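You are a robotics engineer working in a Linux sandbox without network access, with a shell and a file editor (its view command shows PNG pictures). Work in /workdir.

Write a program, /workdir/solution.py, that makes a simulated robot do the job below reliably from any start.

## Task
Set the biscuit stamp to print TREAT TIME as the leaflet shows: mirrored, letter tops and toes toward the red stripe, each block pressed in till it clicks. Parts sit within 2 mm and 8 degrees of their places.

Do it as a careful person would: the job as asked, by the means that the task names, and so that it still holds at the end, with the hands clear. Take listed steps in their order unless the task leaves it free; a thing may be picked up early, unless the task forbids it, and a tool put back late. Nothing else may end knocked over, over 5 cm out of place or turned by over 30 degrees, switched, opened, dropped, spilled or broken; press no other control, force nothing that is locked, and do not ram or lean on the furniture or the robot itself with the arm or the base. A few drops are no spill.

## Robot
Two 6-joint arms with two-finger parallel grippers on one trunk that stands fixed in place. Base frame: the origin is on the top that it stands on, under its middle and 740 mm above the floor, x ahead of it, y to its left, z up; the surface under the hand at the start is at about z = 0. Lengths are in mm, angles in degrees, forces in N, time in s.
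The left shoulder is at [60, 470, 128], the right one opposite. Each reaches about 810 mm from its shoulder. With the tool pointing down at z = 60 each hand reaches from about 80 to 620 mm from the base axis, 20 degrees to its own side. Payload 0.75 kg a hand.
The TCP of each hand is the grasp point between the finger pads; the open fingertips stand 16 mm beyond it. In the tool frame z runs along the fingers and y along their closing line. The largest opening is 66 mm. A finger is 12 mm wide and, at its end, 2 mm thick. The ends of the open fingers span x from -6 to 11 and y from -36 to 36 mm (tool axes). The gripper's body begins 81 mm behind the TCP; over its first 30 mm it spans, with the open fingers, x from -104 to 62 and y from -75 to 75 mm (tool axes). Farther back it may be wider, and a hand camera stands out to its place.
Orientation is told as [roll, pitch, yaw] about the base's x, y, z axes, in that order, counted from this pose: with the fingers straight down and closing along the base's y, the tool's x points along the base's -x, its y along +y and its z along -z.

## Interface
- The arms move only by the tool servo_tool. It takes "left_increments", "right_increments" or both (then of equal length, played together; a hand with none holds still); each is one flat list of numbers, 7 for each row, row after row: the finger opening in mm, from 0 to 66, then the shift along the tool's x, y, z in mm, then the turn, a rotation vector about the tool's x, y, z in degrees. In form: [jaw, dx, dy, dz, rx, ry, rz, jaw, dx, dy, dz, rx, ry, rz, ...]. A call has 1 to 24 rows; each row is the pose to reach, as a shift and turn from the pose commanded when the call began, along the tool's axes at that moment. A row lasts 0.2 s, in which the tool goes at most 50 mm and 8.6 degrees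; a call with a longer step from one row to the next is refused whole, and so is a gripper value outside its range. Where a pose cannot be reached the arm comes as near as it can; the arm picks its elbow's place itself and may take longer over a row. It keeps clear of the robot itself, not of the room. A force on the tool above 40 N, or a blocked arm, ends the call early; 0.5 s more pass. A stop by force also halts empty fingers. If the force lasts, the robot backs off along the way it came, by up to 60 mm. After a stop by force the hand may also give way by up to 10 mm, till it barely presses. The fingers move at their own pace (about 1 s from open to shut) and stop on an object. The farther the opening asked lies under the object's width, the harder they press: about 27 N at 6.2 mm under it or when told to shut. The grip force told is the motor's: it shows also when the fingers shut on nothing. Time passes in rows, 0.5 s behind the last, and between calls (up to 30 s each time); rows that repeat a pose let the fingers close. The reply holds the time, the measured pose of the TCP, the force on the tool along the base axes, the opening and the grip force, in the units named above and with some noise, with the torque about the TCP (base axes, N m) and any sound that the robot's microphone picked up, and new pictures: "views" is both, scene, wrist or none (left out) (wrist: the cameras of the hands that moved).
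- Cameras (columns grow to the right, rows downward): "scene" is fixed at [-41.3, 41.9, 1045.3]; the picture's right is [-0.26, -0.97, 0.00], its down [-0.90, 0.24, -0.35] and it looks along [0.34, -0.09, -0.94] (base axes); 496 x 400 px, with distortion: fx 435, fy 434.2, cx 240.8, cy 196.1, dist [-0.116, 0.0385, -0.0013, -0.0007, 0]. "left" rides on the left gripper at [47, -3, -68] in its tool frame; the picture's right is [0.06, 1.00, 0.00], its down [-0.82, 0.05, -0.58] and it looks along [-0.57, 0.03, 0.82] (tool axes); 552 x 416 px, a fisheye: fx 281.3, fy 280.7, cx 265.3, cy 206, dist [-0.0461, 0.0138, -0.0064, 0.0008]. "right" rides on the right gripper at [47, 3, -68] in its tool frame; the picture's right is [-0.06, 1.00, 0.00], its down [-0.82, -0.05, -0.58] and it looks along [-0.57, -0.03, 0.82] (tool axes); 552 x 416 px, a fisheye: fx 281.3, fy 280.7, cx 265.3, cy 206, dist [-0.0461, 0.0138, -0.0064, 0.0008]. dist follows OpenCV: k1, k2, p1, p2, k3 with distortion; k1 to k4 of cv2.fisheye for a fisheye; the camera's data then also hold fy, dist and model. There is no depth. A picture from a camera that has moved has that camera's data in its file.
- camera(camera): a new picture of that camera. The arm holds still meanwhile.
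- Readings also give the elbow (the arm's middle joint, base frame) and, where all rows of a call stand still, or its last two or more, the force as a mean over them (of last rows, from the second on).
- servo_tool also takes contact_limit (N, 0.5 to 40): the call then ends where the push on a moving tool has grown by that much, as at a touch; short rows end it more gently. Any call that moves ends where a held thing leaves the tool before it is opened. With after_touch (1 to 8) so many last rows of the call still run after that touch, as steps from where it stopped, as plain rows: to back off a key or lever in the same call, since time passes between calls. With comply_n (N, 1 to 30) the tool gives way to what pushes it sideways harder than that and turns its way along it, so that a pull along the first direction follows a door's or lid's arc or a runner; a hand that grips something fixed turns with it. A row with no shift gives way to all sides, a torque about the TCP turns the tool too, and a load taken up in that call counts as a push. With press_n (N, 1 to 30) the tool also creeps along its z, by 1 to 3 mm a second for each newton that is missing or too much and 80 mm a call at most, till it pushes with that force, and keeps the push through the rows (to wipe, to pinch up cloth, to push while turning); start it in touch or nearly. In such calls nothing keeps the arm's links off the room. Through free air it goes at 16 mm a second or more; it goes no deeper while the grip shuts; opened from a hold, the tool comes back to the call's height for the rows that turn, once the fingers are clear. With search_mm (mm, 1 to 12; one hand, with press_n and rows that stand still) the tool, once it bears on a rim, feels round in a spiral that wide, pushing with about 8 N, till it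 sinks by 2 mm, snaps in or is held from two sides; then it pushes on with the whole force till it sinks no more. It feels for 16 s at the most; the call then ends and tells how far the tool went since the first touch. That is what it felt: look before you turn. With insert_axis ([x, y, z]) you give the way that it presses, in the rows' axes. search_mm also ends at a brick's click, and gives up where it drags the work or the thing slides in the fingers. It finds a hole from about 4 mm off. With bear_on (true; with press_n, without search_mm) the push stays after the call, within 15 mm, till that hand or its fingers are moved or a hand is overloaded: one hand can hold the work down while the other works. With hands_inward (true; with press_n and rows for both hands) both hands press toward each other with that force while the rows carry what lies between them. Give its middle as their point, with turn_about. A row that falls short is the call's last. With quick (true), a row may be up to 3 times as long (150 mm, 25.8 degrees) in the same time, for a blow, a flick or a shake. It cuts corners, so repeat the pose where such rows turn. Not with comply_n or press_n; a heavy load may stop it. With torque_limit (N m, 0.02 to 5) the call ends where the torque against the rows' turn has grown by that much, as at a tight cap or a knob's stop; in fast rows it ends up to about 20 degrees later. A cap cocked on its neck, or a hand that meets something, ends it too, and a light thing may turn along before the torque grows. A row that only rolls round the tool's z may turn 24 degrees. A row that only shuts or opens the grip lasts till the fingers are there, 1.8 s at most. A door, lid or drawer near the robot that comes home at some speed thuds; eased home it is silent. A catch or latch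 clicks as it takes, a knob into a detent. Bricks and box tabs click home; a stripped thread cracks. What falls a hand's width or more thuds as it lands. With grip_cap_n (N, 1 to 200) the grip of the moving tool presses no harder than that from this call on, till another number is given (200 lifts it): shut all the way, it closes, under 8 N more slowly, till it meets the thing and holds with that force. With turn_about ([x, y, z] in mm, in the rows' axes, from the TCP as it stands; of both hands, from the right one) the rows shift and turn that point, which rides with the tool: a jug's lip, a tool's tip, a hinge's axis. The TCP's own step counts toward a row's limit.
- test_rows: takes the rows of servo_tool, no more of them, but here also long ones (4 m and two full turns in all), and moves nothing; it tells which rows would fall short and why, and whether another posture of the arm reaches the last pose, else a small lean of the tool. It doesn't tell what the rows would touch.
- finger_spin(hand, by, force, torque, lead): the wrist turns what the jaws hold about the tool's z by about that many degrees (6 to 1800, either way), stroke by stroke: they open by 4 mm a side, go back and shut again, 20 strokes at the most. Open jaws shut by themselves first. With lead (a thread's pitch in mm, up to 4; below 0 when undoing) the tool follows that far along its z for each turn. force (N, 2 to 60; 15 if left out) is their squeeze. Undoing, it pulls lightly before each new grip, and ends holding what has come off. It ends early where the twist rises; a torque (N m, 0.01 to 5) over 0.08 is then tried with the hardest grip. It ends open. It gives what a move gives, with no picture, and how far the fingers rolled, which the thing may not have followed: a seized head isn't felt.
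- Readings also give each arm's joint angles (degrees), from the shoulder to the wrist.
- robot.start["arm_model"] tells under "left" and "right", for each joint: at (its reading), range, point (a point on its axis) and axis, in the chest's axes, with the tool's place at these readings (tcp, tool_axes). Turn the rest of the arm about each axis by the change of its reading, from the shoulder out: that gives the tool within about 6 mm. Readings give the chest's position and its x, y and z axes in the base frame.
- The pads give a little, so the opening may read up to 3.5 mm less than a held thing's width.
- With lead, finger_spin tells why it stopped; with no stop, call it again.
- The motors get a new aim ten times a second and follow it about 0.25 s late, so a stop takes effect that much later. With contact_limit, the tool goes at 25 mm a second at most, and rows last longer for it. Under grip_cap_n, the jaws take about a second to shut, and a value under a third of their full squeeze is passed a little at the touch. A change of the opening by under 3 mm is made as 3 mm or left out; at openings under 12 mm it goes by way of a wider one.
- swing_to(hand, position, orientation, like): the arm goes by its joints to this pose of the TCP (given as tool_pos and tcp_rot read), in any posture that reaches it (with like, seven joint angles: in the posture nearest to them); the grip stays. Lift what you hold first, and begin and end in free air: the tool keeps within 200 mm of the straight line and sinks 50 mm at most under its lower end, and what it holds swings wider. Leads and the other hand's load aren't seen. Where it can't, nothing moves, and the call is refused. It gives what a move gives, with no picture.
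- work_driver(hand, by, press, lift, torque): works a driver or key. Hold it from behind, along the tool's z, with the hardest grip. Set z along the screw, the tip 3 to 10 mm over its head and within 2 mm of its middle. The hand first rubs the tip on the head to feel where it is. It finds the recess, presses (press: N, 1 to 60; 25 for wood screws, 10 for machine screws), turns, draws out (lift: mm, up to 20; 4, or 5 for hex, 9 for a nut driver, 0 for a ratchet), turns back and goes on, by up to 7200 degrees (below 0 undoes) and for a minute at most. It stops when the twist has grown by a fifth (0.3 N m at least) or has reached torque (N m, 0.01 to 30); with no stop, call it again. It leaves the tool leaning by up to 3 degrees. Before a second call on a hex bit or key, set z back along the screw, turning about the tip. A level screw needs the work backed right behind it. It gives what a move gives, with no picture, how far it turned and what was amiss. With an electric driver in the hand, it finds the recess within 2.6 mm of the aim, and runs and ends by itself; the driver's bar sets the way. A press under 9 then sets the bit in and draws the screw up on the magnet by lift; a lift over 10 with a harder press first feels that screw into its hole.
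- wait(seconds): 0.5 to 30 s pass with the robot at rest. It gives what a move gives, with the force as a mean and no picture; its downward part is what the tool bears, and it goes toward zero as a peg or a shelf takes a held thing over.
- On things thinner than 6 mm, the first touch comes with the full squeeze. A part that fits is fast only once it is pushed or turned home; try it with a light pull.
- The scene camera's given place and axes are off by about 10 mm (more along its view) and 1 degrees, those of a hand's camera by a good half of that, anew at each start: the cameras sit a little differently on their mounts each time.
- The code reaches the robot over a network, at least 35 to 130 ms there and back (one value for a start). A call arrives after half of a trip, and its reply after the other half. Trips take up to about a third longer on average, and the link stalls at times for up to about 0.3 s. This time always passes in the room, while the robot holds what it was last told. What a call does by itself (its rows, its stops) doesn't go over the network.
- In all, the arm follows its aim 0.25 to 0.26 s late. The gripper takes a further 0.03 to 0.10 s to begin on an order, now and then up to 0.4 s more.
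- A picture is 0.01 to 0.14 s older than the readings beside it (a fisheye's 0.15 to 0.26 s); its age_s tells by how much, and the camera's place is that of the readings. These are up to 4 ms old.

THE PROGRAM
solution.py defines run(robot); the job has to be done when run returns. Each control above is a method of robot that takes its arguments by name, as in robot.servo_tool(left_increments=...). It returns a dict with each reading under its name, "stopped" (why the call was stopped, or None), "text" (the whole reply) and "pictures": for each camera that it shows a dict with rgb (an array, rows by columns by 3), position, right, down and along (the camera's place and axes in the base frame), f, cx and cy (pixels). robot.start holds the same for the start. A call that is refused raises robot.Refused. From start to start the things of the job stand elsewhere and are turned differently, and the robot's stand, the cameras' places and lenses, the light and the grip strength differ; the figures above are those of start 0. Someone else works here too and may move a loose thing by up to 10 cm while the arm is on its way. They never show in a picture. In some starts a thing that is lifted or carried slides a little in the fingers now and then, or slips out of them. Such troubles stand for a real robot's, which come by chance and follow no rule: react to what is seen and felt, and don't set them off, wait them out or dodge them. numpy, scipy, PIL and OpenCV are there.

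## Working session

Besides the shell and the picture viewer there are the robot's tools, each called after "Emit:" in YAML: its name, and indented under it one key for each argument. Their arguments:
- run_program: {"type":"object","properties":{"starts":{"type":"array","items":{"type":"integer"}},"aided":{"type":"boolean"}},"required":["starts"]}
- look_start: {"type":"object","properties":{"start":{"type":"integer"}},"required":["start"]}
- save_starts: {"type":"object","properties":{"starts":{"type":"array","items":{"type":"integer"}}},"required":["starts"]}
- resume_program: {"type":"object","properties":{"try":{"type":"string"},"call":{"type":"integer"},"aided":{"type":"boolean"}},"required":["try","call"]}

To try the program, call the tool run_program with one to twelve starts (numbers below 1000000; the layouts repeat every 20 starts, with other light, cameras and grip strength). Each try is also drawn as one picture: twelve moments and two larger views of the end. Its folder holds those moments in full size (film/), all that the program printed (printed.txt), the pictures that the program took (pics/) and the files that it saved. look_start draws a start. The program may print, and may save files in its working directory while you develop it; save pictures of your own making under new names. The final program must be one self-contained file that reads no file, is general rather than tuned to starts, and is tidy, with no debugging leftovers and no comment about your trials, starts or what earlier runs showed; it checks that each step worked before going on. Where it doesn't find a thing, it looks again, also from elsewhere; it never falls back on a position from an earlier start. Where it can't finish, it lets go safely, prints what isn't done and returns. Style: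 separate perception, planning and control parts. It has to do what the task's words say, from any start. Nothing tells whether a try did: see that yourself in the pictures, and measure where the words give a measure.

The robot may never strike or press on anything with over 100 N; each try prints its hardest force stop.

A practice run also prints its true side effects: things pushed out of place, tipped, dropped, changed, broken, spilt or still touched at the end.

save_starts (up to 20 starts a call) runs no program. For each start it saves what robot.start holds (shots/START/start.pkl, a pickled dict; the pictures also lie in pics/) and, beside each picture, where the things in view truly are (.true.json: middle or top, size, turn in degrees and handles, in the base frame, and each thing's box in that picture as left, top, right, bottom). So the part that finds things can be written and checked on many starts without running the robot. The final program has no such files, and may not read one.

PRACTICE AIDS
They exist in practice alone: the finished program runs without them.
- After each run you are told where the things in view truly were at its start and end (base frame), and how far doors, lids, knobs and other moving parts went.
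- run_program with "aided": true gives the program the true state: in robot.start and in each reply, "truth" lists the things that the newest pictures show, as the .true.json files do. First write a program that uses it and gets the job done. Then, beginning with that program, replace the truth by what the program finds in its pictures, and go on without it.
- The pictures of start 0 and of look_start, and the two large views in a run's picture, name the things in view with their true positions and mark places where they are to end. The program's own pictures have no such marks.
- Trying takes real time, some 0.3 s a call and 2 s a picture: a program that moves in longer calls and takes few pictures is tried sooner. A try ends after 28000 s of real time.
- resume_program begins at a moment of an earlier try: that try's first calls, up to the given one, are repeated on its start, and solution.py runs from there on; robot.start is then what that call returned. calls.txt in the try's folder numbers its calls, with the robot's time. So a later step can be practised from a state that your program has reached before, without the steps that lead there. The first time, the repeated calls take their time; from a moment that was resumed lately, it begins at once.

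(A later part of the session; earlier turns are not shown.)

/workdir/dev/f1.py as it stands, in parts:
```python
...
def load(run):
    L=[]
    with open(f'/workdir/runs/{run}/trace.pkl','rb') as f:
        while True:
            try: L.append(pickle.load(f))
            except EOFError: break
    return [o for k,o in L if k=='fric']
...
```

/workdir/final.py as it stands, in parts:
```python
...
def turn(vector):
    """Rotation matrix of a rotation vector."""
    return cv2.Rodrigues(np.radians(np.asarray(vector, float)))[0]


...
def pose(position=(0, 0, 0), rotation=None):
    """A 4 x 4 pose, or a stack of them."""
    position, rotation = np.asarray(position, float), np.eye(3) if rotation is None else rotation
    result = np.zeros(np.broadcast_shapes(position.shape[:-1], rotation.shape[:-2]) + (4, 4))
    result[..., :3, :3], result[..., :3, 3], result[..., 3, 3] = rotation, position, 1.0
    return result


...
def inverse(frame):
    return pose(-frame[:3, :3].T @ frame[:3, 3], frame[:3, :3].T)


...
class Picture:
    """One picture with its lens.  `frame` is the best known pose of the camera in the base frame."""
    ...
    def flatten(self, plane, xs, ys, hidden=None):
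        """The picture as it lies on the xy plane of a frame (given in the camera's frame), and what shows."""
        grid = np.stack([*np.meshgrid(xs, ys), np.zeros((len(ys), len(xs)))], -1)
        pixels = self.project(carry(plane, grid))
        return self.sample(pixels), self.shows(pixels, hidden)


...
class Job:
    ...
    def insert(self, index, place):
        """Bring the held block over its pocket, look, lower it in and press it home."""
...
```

Emit:
run_program:
  starts: [400,402,403,405,406,409,411,413,414,417,418,419]
  aided: false

```text
start 400: the program ran to its end; ended at 1043 s after 644 calls; force stops 0; side effects: none; picture: runs/033_start400/film.png
truly, at the start (base frame, mm): type block middle [446.0, -52.0, 21.0], turned -149.0 degrees; type block middle [403.0, 10.0, 21.0], turned 112.0 degrees; type block middle [394.0, -268.0, 21.0], turned 1.0 degrees; type block middle [367.0, 102.0, 21.0], turned 33.0 degrees; type block middle [180.0, 254.0, 21.0], turned 111.0 degrees; type block middle [200.0, -301.0, 21.0], turned -86.0 degrees; type block middle [201.0, -91.0, 21.0], turned -170.0 degrees; type block middle [150.0, -158.0, 12.0], turned -176.0 degrees; type block middle [330.0, -330.0, 21.0], turned -27.0 degrees; type block middle [418.0, 92.0, 21.0], turned 159.0 degrees; type block middle [434.0, -153.0, 21.0], turned 44.0 degrees; type block middle [344.0, -29.0, 21.0], turned 177.0 degrees; stamp bar middle [283.0, -20.0, 28.0], turned -90.0 degrees; stamp parts board middle [335.0, -20.0, 10.0], turned -90.0 degrees; stamp leaflet middle [625.0, -243.0, 133.0], turned -88.0 degrees; carton leaflet middle [681.0, 310.0, 133.0], turned 90.0 degrees
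truly, at the end (base frame, mm): type block middle [282.0, 79.0, 49.0], turned -90.0 degrees; type block middle [282.0, -65.0, 49.0], turned -90.0 degrees; type block middle [282.0, 43.0, 49.0], turned -90.0 degrees; type block middle [282.0, 25.0, 49.0], turned 90.0 degrees; type block middle [282.0, -29.0, 49.0], turned -90.0 degrees; type block middle [282.0, -11.0, 49.0], turned -90.0 degrees; type block middle [282.0, 7.0, 49.0], turned -90.0 degrees; type block middle [282.0, -47.0, 49.0], turned -90.0 degrees; type block middle [282.0, 61.0, 49.0], turned -90.0 degrees; type block middle [282.0, -83.0, 49.0], turned -91.0 degrees; type block middle [282.0, -101.0, 49.0], turned -90.0 degrees; type block middle [282.0, -119.0, 49.0], turned -90.0 degrees
The stamp is set.

start 402: the program ran to its end; ended at 1060 s after 646 calls; force stops 0; side effects: none; picture: runs/033_start402/film.png
truly, at the start (base frame, mm): type block middle [401.0, -26.0, 21.0], turned 106.0 degrees; type block middle [259.0, 229.0, 21.0], turned -92.0 degrees; type block middle [230.0, -282.0, 21.0], turned -41.0 degrees; type block middle [338.0, 75.0, 21.0], turned -164.0 degrees; type block middle [164.0, 174.0, 21.0], turned 138.0 degrees; type block middle [84.0, -111.0, 9.0], turned -23.0 degrees; type block middle [140.0, -4.0, 21.0], turned -86.0 degrees; type block middle [182.0, -127.0, 21.0], turned 111.0 degrees; type block middle [358.0, -227.0, 21.0], turned 100.0 degrees; type block middle [298.0, 52.0, 21.0], turned 175.0 degrees; type block middle [321.0, -62.0, 21.0], turned 40.0 degrees; type block middle [399.0, 205.0, 21.0], turned 90.0 degrees; stamp bar middle [233.0, 30.0, 28.0], turned -90.0 degrees; stamp parts board middle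 [285.0, 30.0, 10.0], turned -90.0 degrees; stamp leaflet middle [611.0, -86.0, 133.0], turned -96.0 degrees; carton leaflet middle [631.0, 360.0, 133.0], turned 90.0 degrees
truly, at the end (base frame, mm): type block middle [232.0, -70.0, 49.0], turned -90.0 degrees; type block middle [232.0, 110.0, 49.0], turned -90.0 degrees; type block middle [232.0, 92.0, 49.0], turned -90.0 degrees; type block middle [232.0, 74.0, 49.0], turned -90.0 degrees; type block middle [232.0, 20.0, 49.0], turned -90.0 degrees; type block middle [232.0, 38.0, 49.0], turned -90.0 degrees; type block middle [232.0, -52.0, 49.0], turned -90.0 degrees; type block middle [232.0, 2.0, 49.0], turned -90.0 degrees; type block middle [232.0, -16.0, 49.0], turned -90.0 degrees; type block middle [232.0, -34.0, 49.0], turned -90.0 degrees; type block middle [232.0, 56.0, 49.0], turned -90.0 degrees; type block middle [232.0, 128.0, 49.0], turned -90.0 degrees
The stamp is set.

start 403: the program ran to its end; ended at 1068 s after 664 calls; force stops 0; side effects: none; picture: runs/033_start403/film.png
truly, at the start (base frame, mm): type block middle [334.0, 22.0, 21.0], turned 130.0 degrees; type block middle [415.0, 196.0, 21.0], turned 53.0 degrees; type block middle [296.0, -279.0, 21.0], turned -16.0 degrees; type block middle [381.0, -108.0, 21.0], turned 22.0 degrees; type block middle [255.0, 177.0, 21.0], turned 11.0 degrees; type block middle [188.0, -295.0, 21.0], turned 83.0 degrees; type block middle [153.0, 140.0, 12.0], turned -155.0 degrees; type block middle [248.0, -309.0, 21.0], turned 157.0 degrees; type block middle [404.0, -326.0, 21.0], turned -76.0 degrees; type block middle [408.0, -11.0, 21.0], turned -27.0 degrees; type block middle [426.0, -67.0,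 21.0], turned 65.0 degrees; type block middle [454.0, 107.0, 21.0], turned 176.0 degrees; stamp bar middle [283.0, -20.0, 28.0], turned -90.0 degrees; stamp parts board middle [335.0, -20.0, 10.0], turned -90.0 degrees; stamp leaflet middle [659.0, -141.0, 133.0], turned -83.0 degrees; carton leaflet middle [681.0, 310.0, 133.0], turned 90.0 degrees
truly, at the end (base frame, mm): type block middle [282.0, -119.0, 49.0], turned -90.0 degrees; type block middle [283.0, 61.0, 49.0], turned -91.0 degrees; type block middle [282.0, 43.0, 49.0], turned -90.0 degrees; type block middle [282.0, 25.0, 49.0], turned 89.0 degrees; type block middle [282.0, -29.0, 49.0], turned -91.0 degrees; type block middle [282.0, -11.0, 49.0], turned 90.0 degrees; type block middle [282.0, -101.0, 49.0], turned -90.0 degrees; type block middle [282.0, -47.0, 49.0], turned -90.0 degrees; type block middle [282.0, -65.0, 49.0], turned -90.0 degrees; type block middle [282.0, -83.0, 49.0], turned -90.0 degrees; type block middle [282.0, 7.0, 49.0], turned -90.0 degrees; type block middle [283.0, 79.0, 49.0], turned -90.0 degrees
The stamp is set.

start 405: the program ran to its end; ended at 1011 s after 642 calls; force stops 0; side effects: none; picture: runs/033_start405/film.png
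truly, at the start (base frame, mm): type block middle [293.0, -99.0, 21.0], turned 51.0 degrees; type block middle [380.0, 173.0, 21.0], turned 43.0 degrees; type block middle [382.0, -227.0, 21.0], turned 68.0 degrees; type block middle [369.0, -39.0, 21.0], turned -51.0 degrees; type block middle [150.0, 51.0, 21.0], turned -151.0 degrees; type block middle [134.0, -85.0, 21.0], turned 84.0 degrees; type block middle [178.0, -27.0, 21.0], turned 89.0 degrees; type block middle [154.0, -256.0, 21.0], turned 6.0 degrees; type block middle [252.0, -228.0, 21.0], turned 134.0 degrees; type block middle [338.0, -79.0, 21.0], turned 109.0 degrees; type block middle [406.0, 29.0, 21.0], turned -166.0 degrees; type block middle [327.0, 14.0, 21.0], turned 163.0 degrees; stamp bar middle [233.0, 30.0, 28.0], turned -90.0 degrees; stamp parts board middle [285.0, 30.0, 10.0], turned -90.0 degrees; stamp leaflet middle [612.0, -92.0, 133.0], turned -91.0 degrees; carton leaflet middle [631.0, 360.0, 133.0], turned 90.0 degrees
truly, at the end (base frame, mm): type block middle [232.0, 130.0, 49.0], turned -91.0 degrees; type block middle [232.0, 112.0, 49.0], turned -91.0 degrees; type block middle [232.0, 94.0, 49.0], turned -91.0 degrees; type block middle [232.0, 76.0, 49.0], turned -90.0 degrees; type block middle [232.0, 58.0, 49.0], turned -91.0 degrees; type block middle [232.0, 40.0, 49.0], turned 90.0 degrees; type block middle [232.0, -50.0, 49.0], turned -90.0 degrees; type block middle [232.0, 4.0, 49.0], turned -90.0 degrees; type block middle [232.0, -14.0, 49.0], turned -90.0 degrees; type block middle [232.0, -32.0, 49.0], turned -90.0 degrees; type block middle [232.0, 22.0, 49.0], turned -90.0 degrees; type block middle [232.0, -68.0, 49.0], turned -90.0 degrees
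The stamp is set.

start 406: the program ran to its end; ended at 1061 s after 641 calls; force stops 0; side effects: none; picture: runs/033_start406/film.png
truly, at the start (base frame, mm): type block middle [361.0, -62.0, 21.0], turned -60.0 degrees; type block middle [297.0, 17.0, 21.0], turned 46.0 degrees; type block middle [364.0, -210.0, 21.0], turned 79.0 degrees; type block middle [343.0, 34.0, 21.0], turned -38.0 degrees; type block middle [121.0, 343.0, 21.0], turned 144.0 degrees; type block middle [81.0, -137.0, 21.0], turned 137.0 degrees; type block middle [126.0, 15.0, 21.0], turned 166.0 degrees; type block middle [110.0, -73.0, 21.0], turned -80.0 degrees; type block middle [226.0, -281.0, 21.0], turned 145.0 degrees; type block middle [334.0, 207.0, 21.0], turned 12.0 degrees; type block middle [315.0, -168.0, 21.0], turned -26.0 degrees; type block middle [263.0, 216.0, 21.0], turned -79.0 degrees; stamp leaflet middle [568.0, -111.0, 133.0], turned -93.0 degrees; stamp parts board middle [235.0, 30.0, 10.0], turned -90.0 degrees; stamp bar middle [183.0, 30.0, 28.0], turned -90.0 degrees; carton leaflet middle [581.0, 360.0, 133.0], turned 90.0 degrees
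truly, at the end (base frame, mm): type block middle [183.0, -68.0, 49.0], turned -90.0 degrees; type block middle [182.0, 112.0, 49.0], turned -90.0 degrees; type block middle [182.0, 94.0, 49.0], turned -90.0 degrees; type block middle [182.0, 76.0, 49.0], turned 90.0 degrees; type block middle [183.0, -50.0, 49.0], turned -89.0 degrees; type block middle [182.0, 40.0, 49.0], turned 90.0 degrees; type block middle [182.0, 58.0, 49.0], turned -90.0 degrees; type block middle [183.0, 4.0, 49.0], turned -90.0 degrees; type block middle [183.0, -14.0, 49.0], turned -90.0 degrees; type block middle [183.0, -32.0, 49.0], turned -89.0 degrees; type block middle [183.0, 22.0, 49.0], turned -90.0 degrees; type block middle [182.0, 130.0, 49.0], turned -90.0 degrees; carton leaflet middle [581.0, 360.0, 133.0], turned 90.0 degrees
Trying again: the right arm was stopped on its way.
The stamp is set.

start 409: the program ran to its end; ended at 1041 s after 694 calls; force stops 0; side effects: none; picture: runs/033_start409/film.png
truly, at the start (base frame, mm): type block middle [315.0, -144.0, 21.0], turned 49.0 degrees; type block middle [324.0, 27.0, 21.0], turned -166.0 degrees; type block middle [257.0, -384.0, 21.0], turned -75.0 degrees; type block middle [402.0, 4.0, 21.0], turned -80.0 degrees; type block middle [182.0, 115.0, 21.0], turned 72.0 degrees; type block middle [186.0, -407.0, 12.0], turned -93.0 degrees; type block middle [151.0, 172.0, 21.0], turned -125.0 degrees; type block middle [182.0, 61.0, 21.0], turned -2.0 degrees; type block middle [317.0, -345.0, 21.0], turned -127.0 degrees; type block middle [306.0, -19.0, 21.0], turned -56.0 degrees; type block middle [358.0, -119.0, 21.0], turned 134.0 degrees; type block middle [383.0, -56.0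, 21.0], turned -110.0 degrees; stamp bar middle [233.0, -70.0, 28.0], turned -90.0 degrees; stamp parts board middle [285.0, -70.0, 10.0], turned -90.0 degrees; stamp leaflet middle [578.0, -274.0, 133.0], turned -92.0 degrees; carton leaflet middle [631.0, 260.0, 133.0], turned 90.0 degrees
truly, at the end (base frame, mm): type block middle [232.0, -170.0, 49.0], turned -90.0 degrees; type block middle [232.0, 10.0, 49.0], turned -89.0 degrees; type block middle [232.0, -8.0, 49.0], turned -90.0 degrees; type block middle [232.0, -26.0, 49.0], turned -89.0 degrees; type block middle [232.0, -80.0, 49.0], turned -90.0 degrees; type block middle [232.0, -62.0, 49.0], turned -90.0 degrees; type block middle [232.0, -44.0, 49.0], turned -89.0 degrees; type block middle [232.0, -98.0, 49.0], turned -89.0 degrees; type block middle [232.0, -116.0, 49.0], turned -89.0 degrees; type block middle [232.0, -134.0, 49.0], turned -90.0 degrees; type block middle [232.0, -152.0, 49.0], turned -90.0 degrees; type block middle [232.0, 28.0, 49.0], turned -90.0 degrees; stamp leaflet middle [578.0, -274.0, 133.0], turned -92.0 degrees; stamp bar middle [232.0, -71.0, 28.0], turned -90.0 degrees
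Trying again: the block didn't go into its pocket.
The stamp is set.

start 411: the program ran to its end; ended at 967 s after 620 calls; force stops 0; side effects: none; picture: runs/033_start411/film.png
truly, at the start (base frame, mm): type block middle [366.0, -168.0, 21.0], turned 57.0 degrees; type block middle [367.0, -51.0, 21.0], turned 92.0 degrees; type block middle [245.0, -259.0, 21.0], turned 104.0 degrees; type block middle [400.0, 56.0, 21.0], turned -166.0 degrees; type block middle [103.0, 218.0, 12.0], turned -167.0 degrees; type block middle [149.0, -226.0, 21.0], turned 148.0 degrees; type block middle [162.0, 108.0, 21.0], turned 82.0 degrees; type block middle [140.0, -86.0, 21.0], turned 101.0 degrees; type block middle [364.0, -228.0, 21.0], turned -174.0 degrees; type block middle [261.0, -131.0, 21.0], turned 155.0 degrees; type block middle [381.0, -100.0, 21.0], turned -64.0 degrees; type block middle [383.0, 132.0, 21.0], turned -143.0 degrees; stamp bar middle [233.0, 30.0, 28.0], turned -90.0 degrees; stamp parts board middle [285.0, 30.0, 10.0], turned -90.0 degrees; stamp leaflet middle [605.0, -126.0, 133.0], turned -95.0 degrees; carton leaflet middle [631.0, 360.0, 133.0], turned 90.0 degrees
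truly, at the end (base frame, mm): type block middle [233.0, -69.0, 49.0], turned -90.0 degrees; type block middle [233.0, -15.0, 49.0], turned -90.0 degrees; type block middle [233.0, 93.0, 49.0], turned -90.0 degrees; type block middle [233.0, 75.0, 49.0], turned -90.0 degrees; type block middle [233.0, -51.0, 49.0], turned -90.0 degrees; type block middle [233.0, 39.0, 49.0], turned 90.0 degrees; type block middle [233.0, 57.0, 49.0], turned -90.0 degrees; type block middle [233.0, 3.0, 49.0], turned -90.0 degrees; type block middle [233.0, 111.0, 49.0], turned -90.0 degrees; type block middle [233.0, -33.0, 49.0], turned -89.0 degrees; type block middle [233.0, 21.0, 49.0], turned -89.0 degrees; type block middle [233.0, 129.0, 49.0], turned -90.0 degrees
The stamp is set.

start 413: the program ran to its end; ended at 1044 s after 670 calls; force stops 0; side effects: none; picture: runs/033_start413/film.png
truly, at the start (base frame, mm): type block middle [418.0, -154.0, 21.0], turned -168.0 degrees; type block middle [303.0, -187.0, 21.0], turned 146.0 degrees; type block middle [335.0, -369.0, 21.0], turned -170.0 degrees; type block middle [257.0, 90.0, 21.0], turned 30.0 degrees; type block middle [212.0, 161.0, 21.0], turned 8.0 degrees; type block middle [105.0, -172.0, 9.0], turned 105.0 degrees; type block middle [102.0, 173.0, 12.0], turned 153.0 degrees; type block middle [170.0, -56.0, 21.0], turned 40.0 degrees; type block middle [399.0, -316.0, 21.0], turned -56.0 degrees; type block middle [317.0, -71.0, 21.0], turned -1.0 degrees; type block middle [369.0, -111.0, 21.0], turned -180.0 degrees; type block middle [383.0, 99.0, 21.0], turned -130.0 degrees; stamp bar middle [233.0, -70.0, 28.0], turned -90.0 degrees; stamp parts board middle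 [285.0, -70.0, 10.0], turned -90.0 degrees; stamp leaflet middle [596.0, -257.0, 133.0], turned -83.0 degrees; carton leaflet middle [631.0, 260.0, 133.0], turned 90.0 degrees
truly, at the end (base frame, mm): type block middle [232.0, -170.0, 49.0], turned -90.0 degrees; type block middle [232.0, -116.0, 49.0], turned -90.0 degrees; type block middle [232.0, -8.0, 49.0], turned -90.0 degrees; type block middle [232.0, -26.0, 49.0], turned 90.0 degrees; type block middle [232.0, -44.0, 49.0], turned -90.0 degrees; type block middle [232.0, -62.0, 49.0], turned -90.0 degrees; type block middle [232.0, -80.0, 49.0], turned -91.0 degrees; type block middle [232.0, -98.0, 49.0], turned -90.0 degrees; type block middle [232.0, 10.0, 49.0], turned -90.0 degrees; type block middle [232.0, -134.0, 49.0], turned -90.0 degrees; type block middle [232.0, -152.0, 49.0], turned -90.0 degrees; type block middle [232.0, 28.0, 49.0], turned -90.0 degrees; stamp bar middle [232.0, -71.0, 28.0], turned -90.0 degrees; stamp leaflet middle [596.0, -257.0, 133.0], turned -83.0 degrees
truly, parts that move: brown carton front top flap turns from 90 (shut) to 0 (open) degrees: 0 at the start, 0 to 0 on the way, 0 at the end; brown carton left top flap turns from 90 (shut) to 0 (open) degrees: 0 at the start, 0 to 0 on the way, 0 at the end
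The stamp is set.

start 414: the program ran to its end; ended at 1185 s after 757 calls; force stops 0; side effects: none; picture: runs/033_start414/film.png
truly, at the start (base frame, mm): type block middle [344.0, -111.0, 21.0], turned 34.0 degrees; type block middle [418.0, 19.0, 21.0], turned 50.0 degrees; type block middle [422.0, -299.0, 21.0], turned 108.0 degrees; type block middle [400.0, 152.0, 21.0], turned 0.0 degrees; type block middle [192.0, 247.0, 21.0], turned -63.0 degrees; type block middle [207.0, 77.0, 21.0], turned -79.0 degrees; type block middle [221.0, 27.0, 21.0], turned 113.0 degrees; type block middle [228.0, -151.0, 21.0], turned -125.0 degrees; type block middle [331.0, -319.0, 21.0], turned 151.0 degrees; type block middle [353.0, 39.0, 21.0], turned -123.0 degrees; type block middle [357.0, -29.0, 21.0], turned -60.0 degrees; type block middle [362.0, 88.0, 21.0], turned 127.0 degrees; stamp bar middle [283.0, -20.0, 28.0], turned -90.0 degrees; stamp parts board middle [335.0, -20.0, 10.0], turned -90.0 degrees; stamp leaflet middle [640.0, -200.0, 133.0], turned -82.0 degrees; carton leaflet middle [681.0, 310.0, 133.0], turned 90.0 degrees
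truly, at the end (base frame, mm): type block middle [282.0, -118.0, 49.0], turned -90.0 degrees; type block middle [282.0, 62.0, 49.0], turned -90.0 degrees; type block middle [282.0, 44.0, 49.0], turned -90.0 degrees; type block middle [282.0, 26.0, 49.0], turned 90.0 degrees; type block middle [282.0, 8.0, 49.0], turned -90.0 degrees; type block middle [282.0, -10.0, 49.0], turned -90.0 degrees; type block middle [282.0, -100.0, 49.0], turned -90.0 degrees; type block middle [282.0, -46.0, 49.0], turned -90.0 degrees; type block middle [282.0, -64.0, 49.0], turned -90.0 degrees; type block middle [282.0, -82.0, 49.0], turned -90.0 degrees; type block middle [282.0, -28.0, 49.0], turned -90.0 degrees; type block middle [282.0, 80.0, 49.0], turned -90.0 degrees
The stamp is set.

start 417: the program ran to its end; ended at 985 s after 667 calls; force stops 0; side effects: none; picture: runs/033_start417/film.png
truly, at the start (base frame, mm): type block middle [382.0, -174.0, 21.0], turned -14.0 degrees; type block middle [284.0, -51.0, 21.0], turned -139.0 degrees; type block middle [282.0, -225.0, 21.0], turned 94.0 degrees; type block middle [388.0, 72.0, 21.0], turned -103.0 degrees; type block middle [165.0, 147.0, 21.0], turned 145.0 degrees; type block middle [142.0, 17.0, 21.0], turned -127.0 degrees; type block middle [169.0, 269.0, 21.0], turned -96.0 degrees; type block middle [167.0, -36.0, 21.0], turned -114.0 degrees; type block middle [396.0, -220.0, 21.0], turned -27.0 degrees; type block middle [406.0, 199.0, 21.0], turned 49.0 degrees; type block middle [361.0, 120.0, 21.0], turned 134.0 degrees; type block middle [404.0, -1.0, 21.0], turned -88.0 degrees; stamp parts board middle [285.0, 30.0, 10.0], turned -90.0 degrees; stamp bar middle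 [233.0, 30.0, 28.0], turned -90.0 degrees; stamp leaflet middle [597.0, -89.0, 133.0], turned -84.0 degrees; carton leaflet middle [631.0, 360.0, 133.0], turned 90.0 degrees
truly, at the end (base frame, mm): type block middle [232.0, -69.0, 49.0], turned -90.0 degrees; type block middle [232.0, 111.0, 49.0], turned -90.0 degrees; type block middle [232.0, 93.0, 49.0], turned -90.0 degrees; type block middle [232.0, 75.0, 49.0], turned -90.0 degrees; type block middle [232.0, -51.0, 49.0], turned -90.0 degrees; type block middle [232.0, 39.0, 49.0], turned -90.0 degrees; type block middle [232.0, 57.0, 49.0], turned -90.0 degrees; type block middle [232.0, 3.0, 49.0], turned -90.0 degrees; type block middle [232.0, -15.0, 49.0], turned -90.0 degrees; type block middle [232.0, -33.0, 49.0], turned -90.0 degrees; type block middle [232.0, 21.0, 49.0], turned -90.0 degrees; type block middle [232.0, 129.0, 49.0], turned -89.0 degrees
The stamp is set.

start 418: the program ran to its end; ended at 1088 s after 676 calls; force stops 0; side effects: none; picture: runs/033_start418/film.png
truly, at the start (base frame, mm): type block middle [281.0, -160.0, 21.0], turned 53.0 degrees; type block middle [325.0, 85.0, 21.0], turned 118.0 degrees; type block middle [246.0, -308.0, 21.0], turned 22.0 degrees; type block middle [256.0, -35.0, 21.0], turned -44.0 degrees; type block middle [110.0, 47.0, 21.0], turned 150.0 degrees; type block middle [91.0, 10.0, 21.0], turned 88.0 degrees; type block middle [169.0, 172.0, 21.0], turned -81.0 degrees; type block middle [119.0, -101.0, 21.0], turned -74.0 degrees; type block middle [325.0, -273.0, 21.0], turned 115.0 degrees; type block middle [239.0, -124.0, 21.0], turned 78.0 degrees; type block middle [265.0, 56.0, 21.0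], turned 71.0 degrees; type block middle [330.0, -12.0, 21.0], turned -18.0 degrees; stamp leaflet middle [543.0, -162.0, 133.0], turned -92.0 degrees; stamp parts board middle [235.0, -20.0, 10.0], turned -90.0 degrees; stamp bar middle [183.0, -20.0, 28.0], turned -90.0 degrees; carton leaflet middle [581.0, 310.0, 133.0], turned 90.0 degrees
truly, at the end (base frame, mm): type block middle [182.0, 78.0, 49.0], turned -90.0 degrees; type block middle [182.0, 60.0, 49.0], turned -90.0 degrees; type block middle [182.0, 42.0, 49.0], turned -90.0 degrees; type block middle [182.0, 24.0, 49.0], turned 91.0 degrees; type block middle [182.0, -102.0, 49.0], turned -90.0 degrees; type block middle [182.0, -12.0, 49.0], turned 90.0 degrees; type block middle [182.0, 6.0, 49.0], turned -90.0 degrees; type block middle [182.0, -48.0, 49.0], turned -90.0 degrees; type block middle [182.0, -66.0, 49.0], turned -90.0 degrees; type block middle [182.0, -84.0, 49.0], turned -89.0 degrees; type block middle [182.0, -30.0, 49.0], turned -90.0 degrees; type block middle [182.0, -120.0, 49.0], turned -90.0 degrees; carton leaflet middle [581.0, 310.0, 133.0], turned 90.0 degrees; stamp leaflet middle [543.0, -162.0, 133.0], turned -92.0 degrees
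The stamp is set.

start 419: the program ran to its end; ended at 1081 s after 646 calls; force stops 0; side effects: none; picture: runs/033_start419/film.png
truly, at the start (base frame, mm): type block middle [319.0, 139.0, 21.0], turned -68.0 degrees; type block middle [372.0, -129.0, 21.0], turned 64.0 degrees; type block middle [392.0, -258.0, 21.0], turned -138.0 degrees; type block middle [393.0, 98.0, 21.0], turned 157.0 degrees; type block middle [183.0, -14.0, 21.0], turned 141.0 degrees; type block middle [107.0, -222.0, 13.0], turned -176.0 degrees; type block middle [141.0, 86.0, 21.0], turned 18.0 degrees; type block middle [126.0, -153.0, 21.0], turned 139.0 degrees; type block middle [406.0, -217.0, 21.0], turned -16.0 degrees; type block middle [366.0, -58.0, 21.0], turned 168.0 degrees; type block middle [277.0, -112.0, 21.0], turned 162.0 degrees; type block middle [292.0, 29.0, 21.0], turned -86.0 degrees; stamp parts board middle [285.0, 30.0, 10.0], turned -90.0 degrees; stamp bar middle [233.0, 30.0, 28.0], turned -90.0 degrees; stamp leaflet middle [591.0, -156.0, 133.0], turned -88.0 degrees; carton leaflet middle [631.0, 360.0, 133.0], turned 90.0 degrees
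truly, at the end (base frame, mm): type block middle [232.0, -68.0, 49.0], turned -91.0 degrees; type block middle [232.0, 112.0, 49.0], turned -90.0 degrees; type block middle [232.0, 94.0, 49.0], turned -90.0 degrees; type block middle [232.0, 76.0, 49.0], turned -90.0 degrees; type block middle [232.0, 22.0, 49.0], turned -91.0 degrees; type block middle [232.0, 40.0, 49.0], turned 90.0 degrees; type block middle [232.0, 58.0, 49.0], turned -90.0 degrees; type block middle [232.0, 4.0, 49.0], turned -90.0 degrees; type block middle [232.0, -14.0, 49.0], turned -90.0 degrees; type block middle [232.0, -32.0, 49.0], turned -90.0 degrees; type block middle [232.0, -50.0, 49.0], turned -90.0 degrees; type block middle [232.0, 130.0, 49.0], turned -91.0 degrees
The stamp is set.
```

```bash
cd /workdir; cmp solution.py final.py && cmp solution.py runs/033_start419/solution.py && echo same; cat > /tmp/chk.py <<'EOF'
ROW="paw E M I T bone T A E R T paw".split()
D={400:([79,-65,43,25,-29,-11,7,-47,61,-83,-101,-119],-20),402:([-70,110,92,74,20,38,-52,2,-16,-34,56,128],30),403:([-119,61,43,25,-29,-11,-101,-47,-65,-83,7,79],-20),
405:([130,112,94,76,58,40,-50,4,-14,-32,22,-68],30),406:([-68,112,94,76,-50,40,58,4,-14,-32,22,130],30),409:([-170,10,-8,-26,-80,-62,-44,-98,-116,-134,-152,28],-70),
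411:([-69,-15,93,75,-51,39,57,3,111,-33,21,129],30),413:([-170,-116,-8,-26,-44,-62,-80,-98,10,-134,-152,28],-70),414:([-118,62,44,26,8,-10,-100,-46,-64,-82,-28,80],-20),
417:([-69,111,93,75,-51,39,57,3,-15,-33,21,129],30),418:([78,60,42,24,-102,-12,6,-48,-66,-84,-30,-120],-20),419:([-68,112,94,76,22,40,58,4,-14,-32,-50,130],30)}
for s,(y,b) in D.items():
    o=sorted(zip(y,ROW),reverse=True); print(s,[g for _,g in o]==ROW,{a[0]-c[0] for a,c in zip(o,o[1:])},'row middle off start bar',sum(y)/12-b)
EOF
python /tmp/chk.py; for s in 406 409; do awk '{$1="";$2="";$3=""; print}' runs/033_start$s/calls.txt | sort | uniq -c | sort -rn | head -5; done
cat > /tmp/m2.py <<'EOF'
import glob,cv2,json,os,sys,numpy as np
sys.path.insert(0,'/workdir'); import final as S
B={400:(283,-20),402:(233,30),403:(283,-20),405:(233,30),406:(183,30),409:(233,-70),411:(233,30),413:(233,-70),414:(283,-20),417:(233,30),418:(183,-20),419:(233,30)}
ims=[]
for s,(x,y) in B.items():
    fs=sorted(glob.glob(f'/workdir/runs/033_start{s}/pics/*.png'),key=lambda f:int(os.path.basename(f).split('_')[0]))
    best=None
    for f in fs[-3:]:
        d=json.load(open(f[:-4]+'.json')); im=cv2.imread(f); d['rgb']=im; p=S.Picture(d)
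        pl=S.pose((x,y,57),S.turn(-90*S.Z))
        flat,sh=p.flatten(S.inverse(p.frame)@pl,np.arange(-135,135,.45),np.arange(36,-36,-.45))
        sc=-abs(d['position'][1]-y)+1000*sh[40:120,60:540].mean()
        if best is None or sc>best[0]: best=(sc,flat)
    im=np.clip(best[1],0,255).astype(np.uint8); cv2.putText(im,str(s),(2,14),0,.5,(0,255,255)); ims.append(im)
cv2.imwrite('/tmp/m.png',np.vstack([np.hstack(ims[i:i+2]) for i in range(0,12,2)]))
EOF
python /tmp/m2.py
```

```text
same
400 True {18} row middle off start bar 0.0
402 True {18} row middle off start bar -1.0
403 True {18} row middle off start bar 0.0
405 True {18} row middle off start bar 1.0
406 True {18} row middle off start bar 1.0
409 True {18} row middle off start bar -1.0
411 True {18} row middle off start bar 0.0
413 True {18} row middle off start bar -1.0
414 True {18} row middle off start bar 1.0
417 True {18} row middle off start bar 0.0
418 True {18} row middle off start bar -1.0
419 True {18} row middle off start bar 1.0
    641    servo_tool
    694    servo_tool
```

View /tmp/m.png

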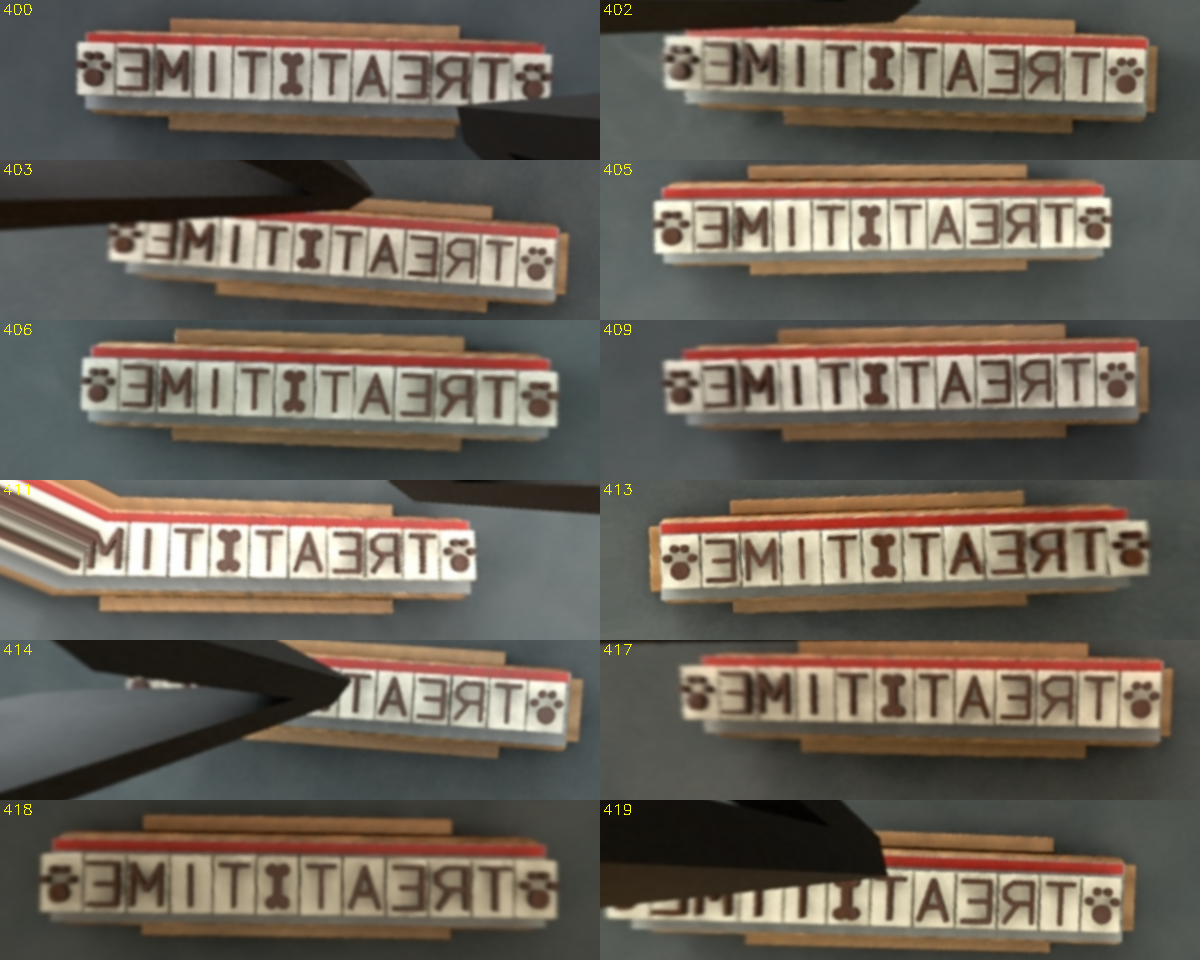

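View /workdir/runs/033_start409/film.png

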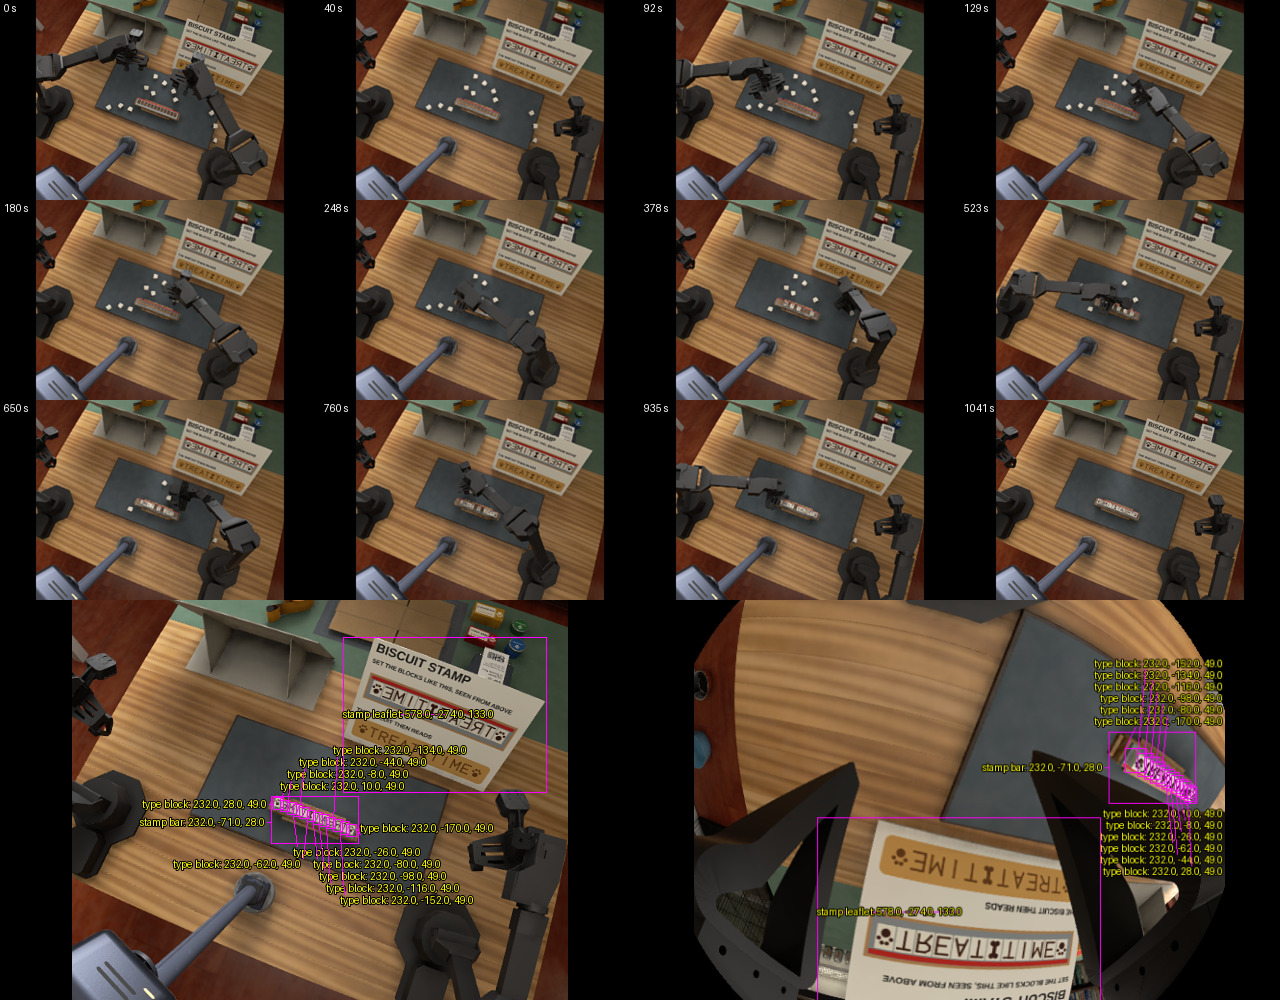

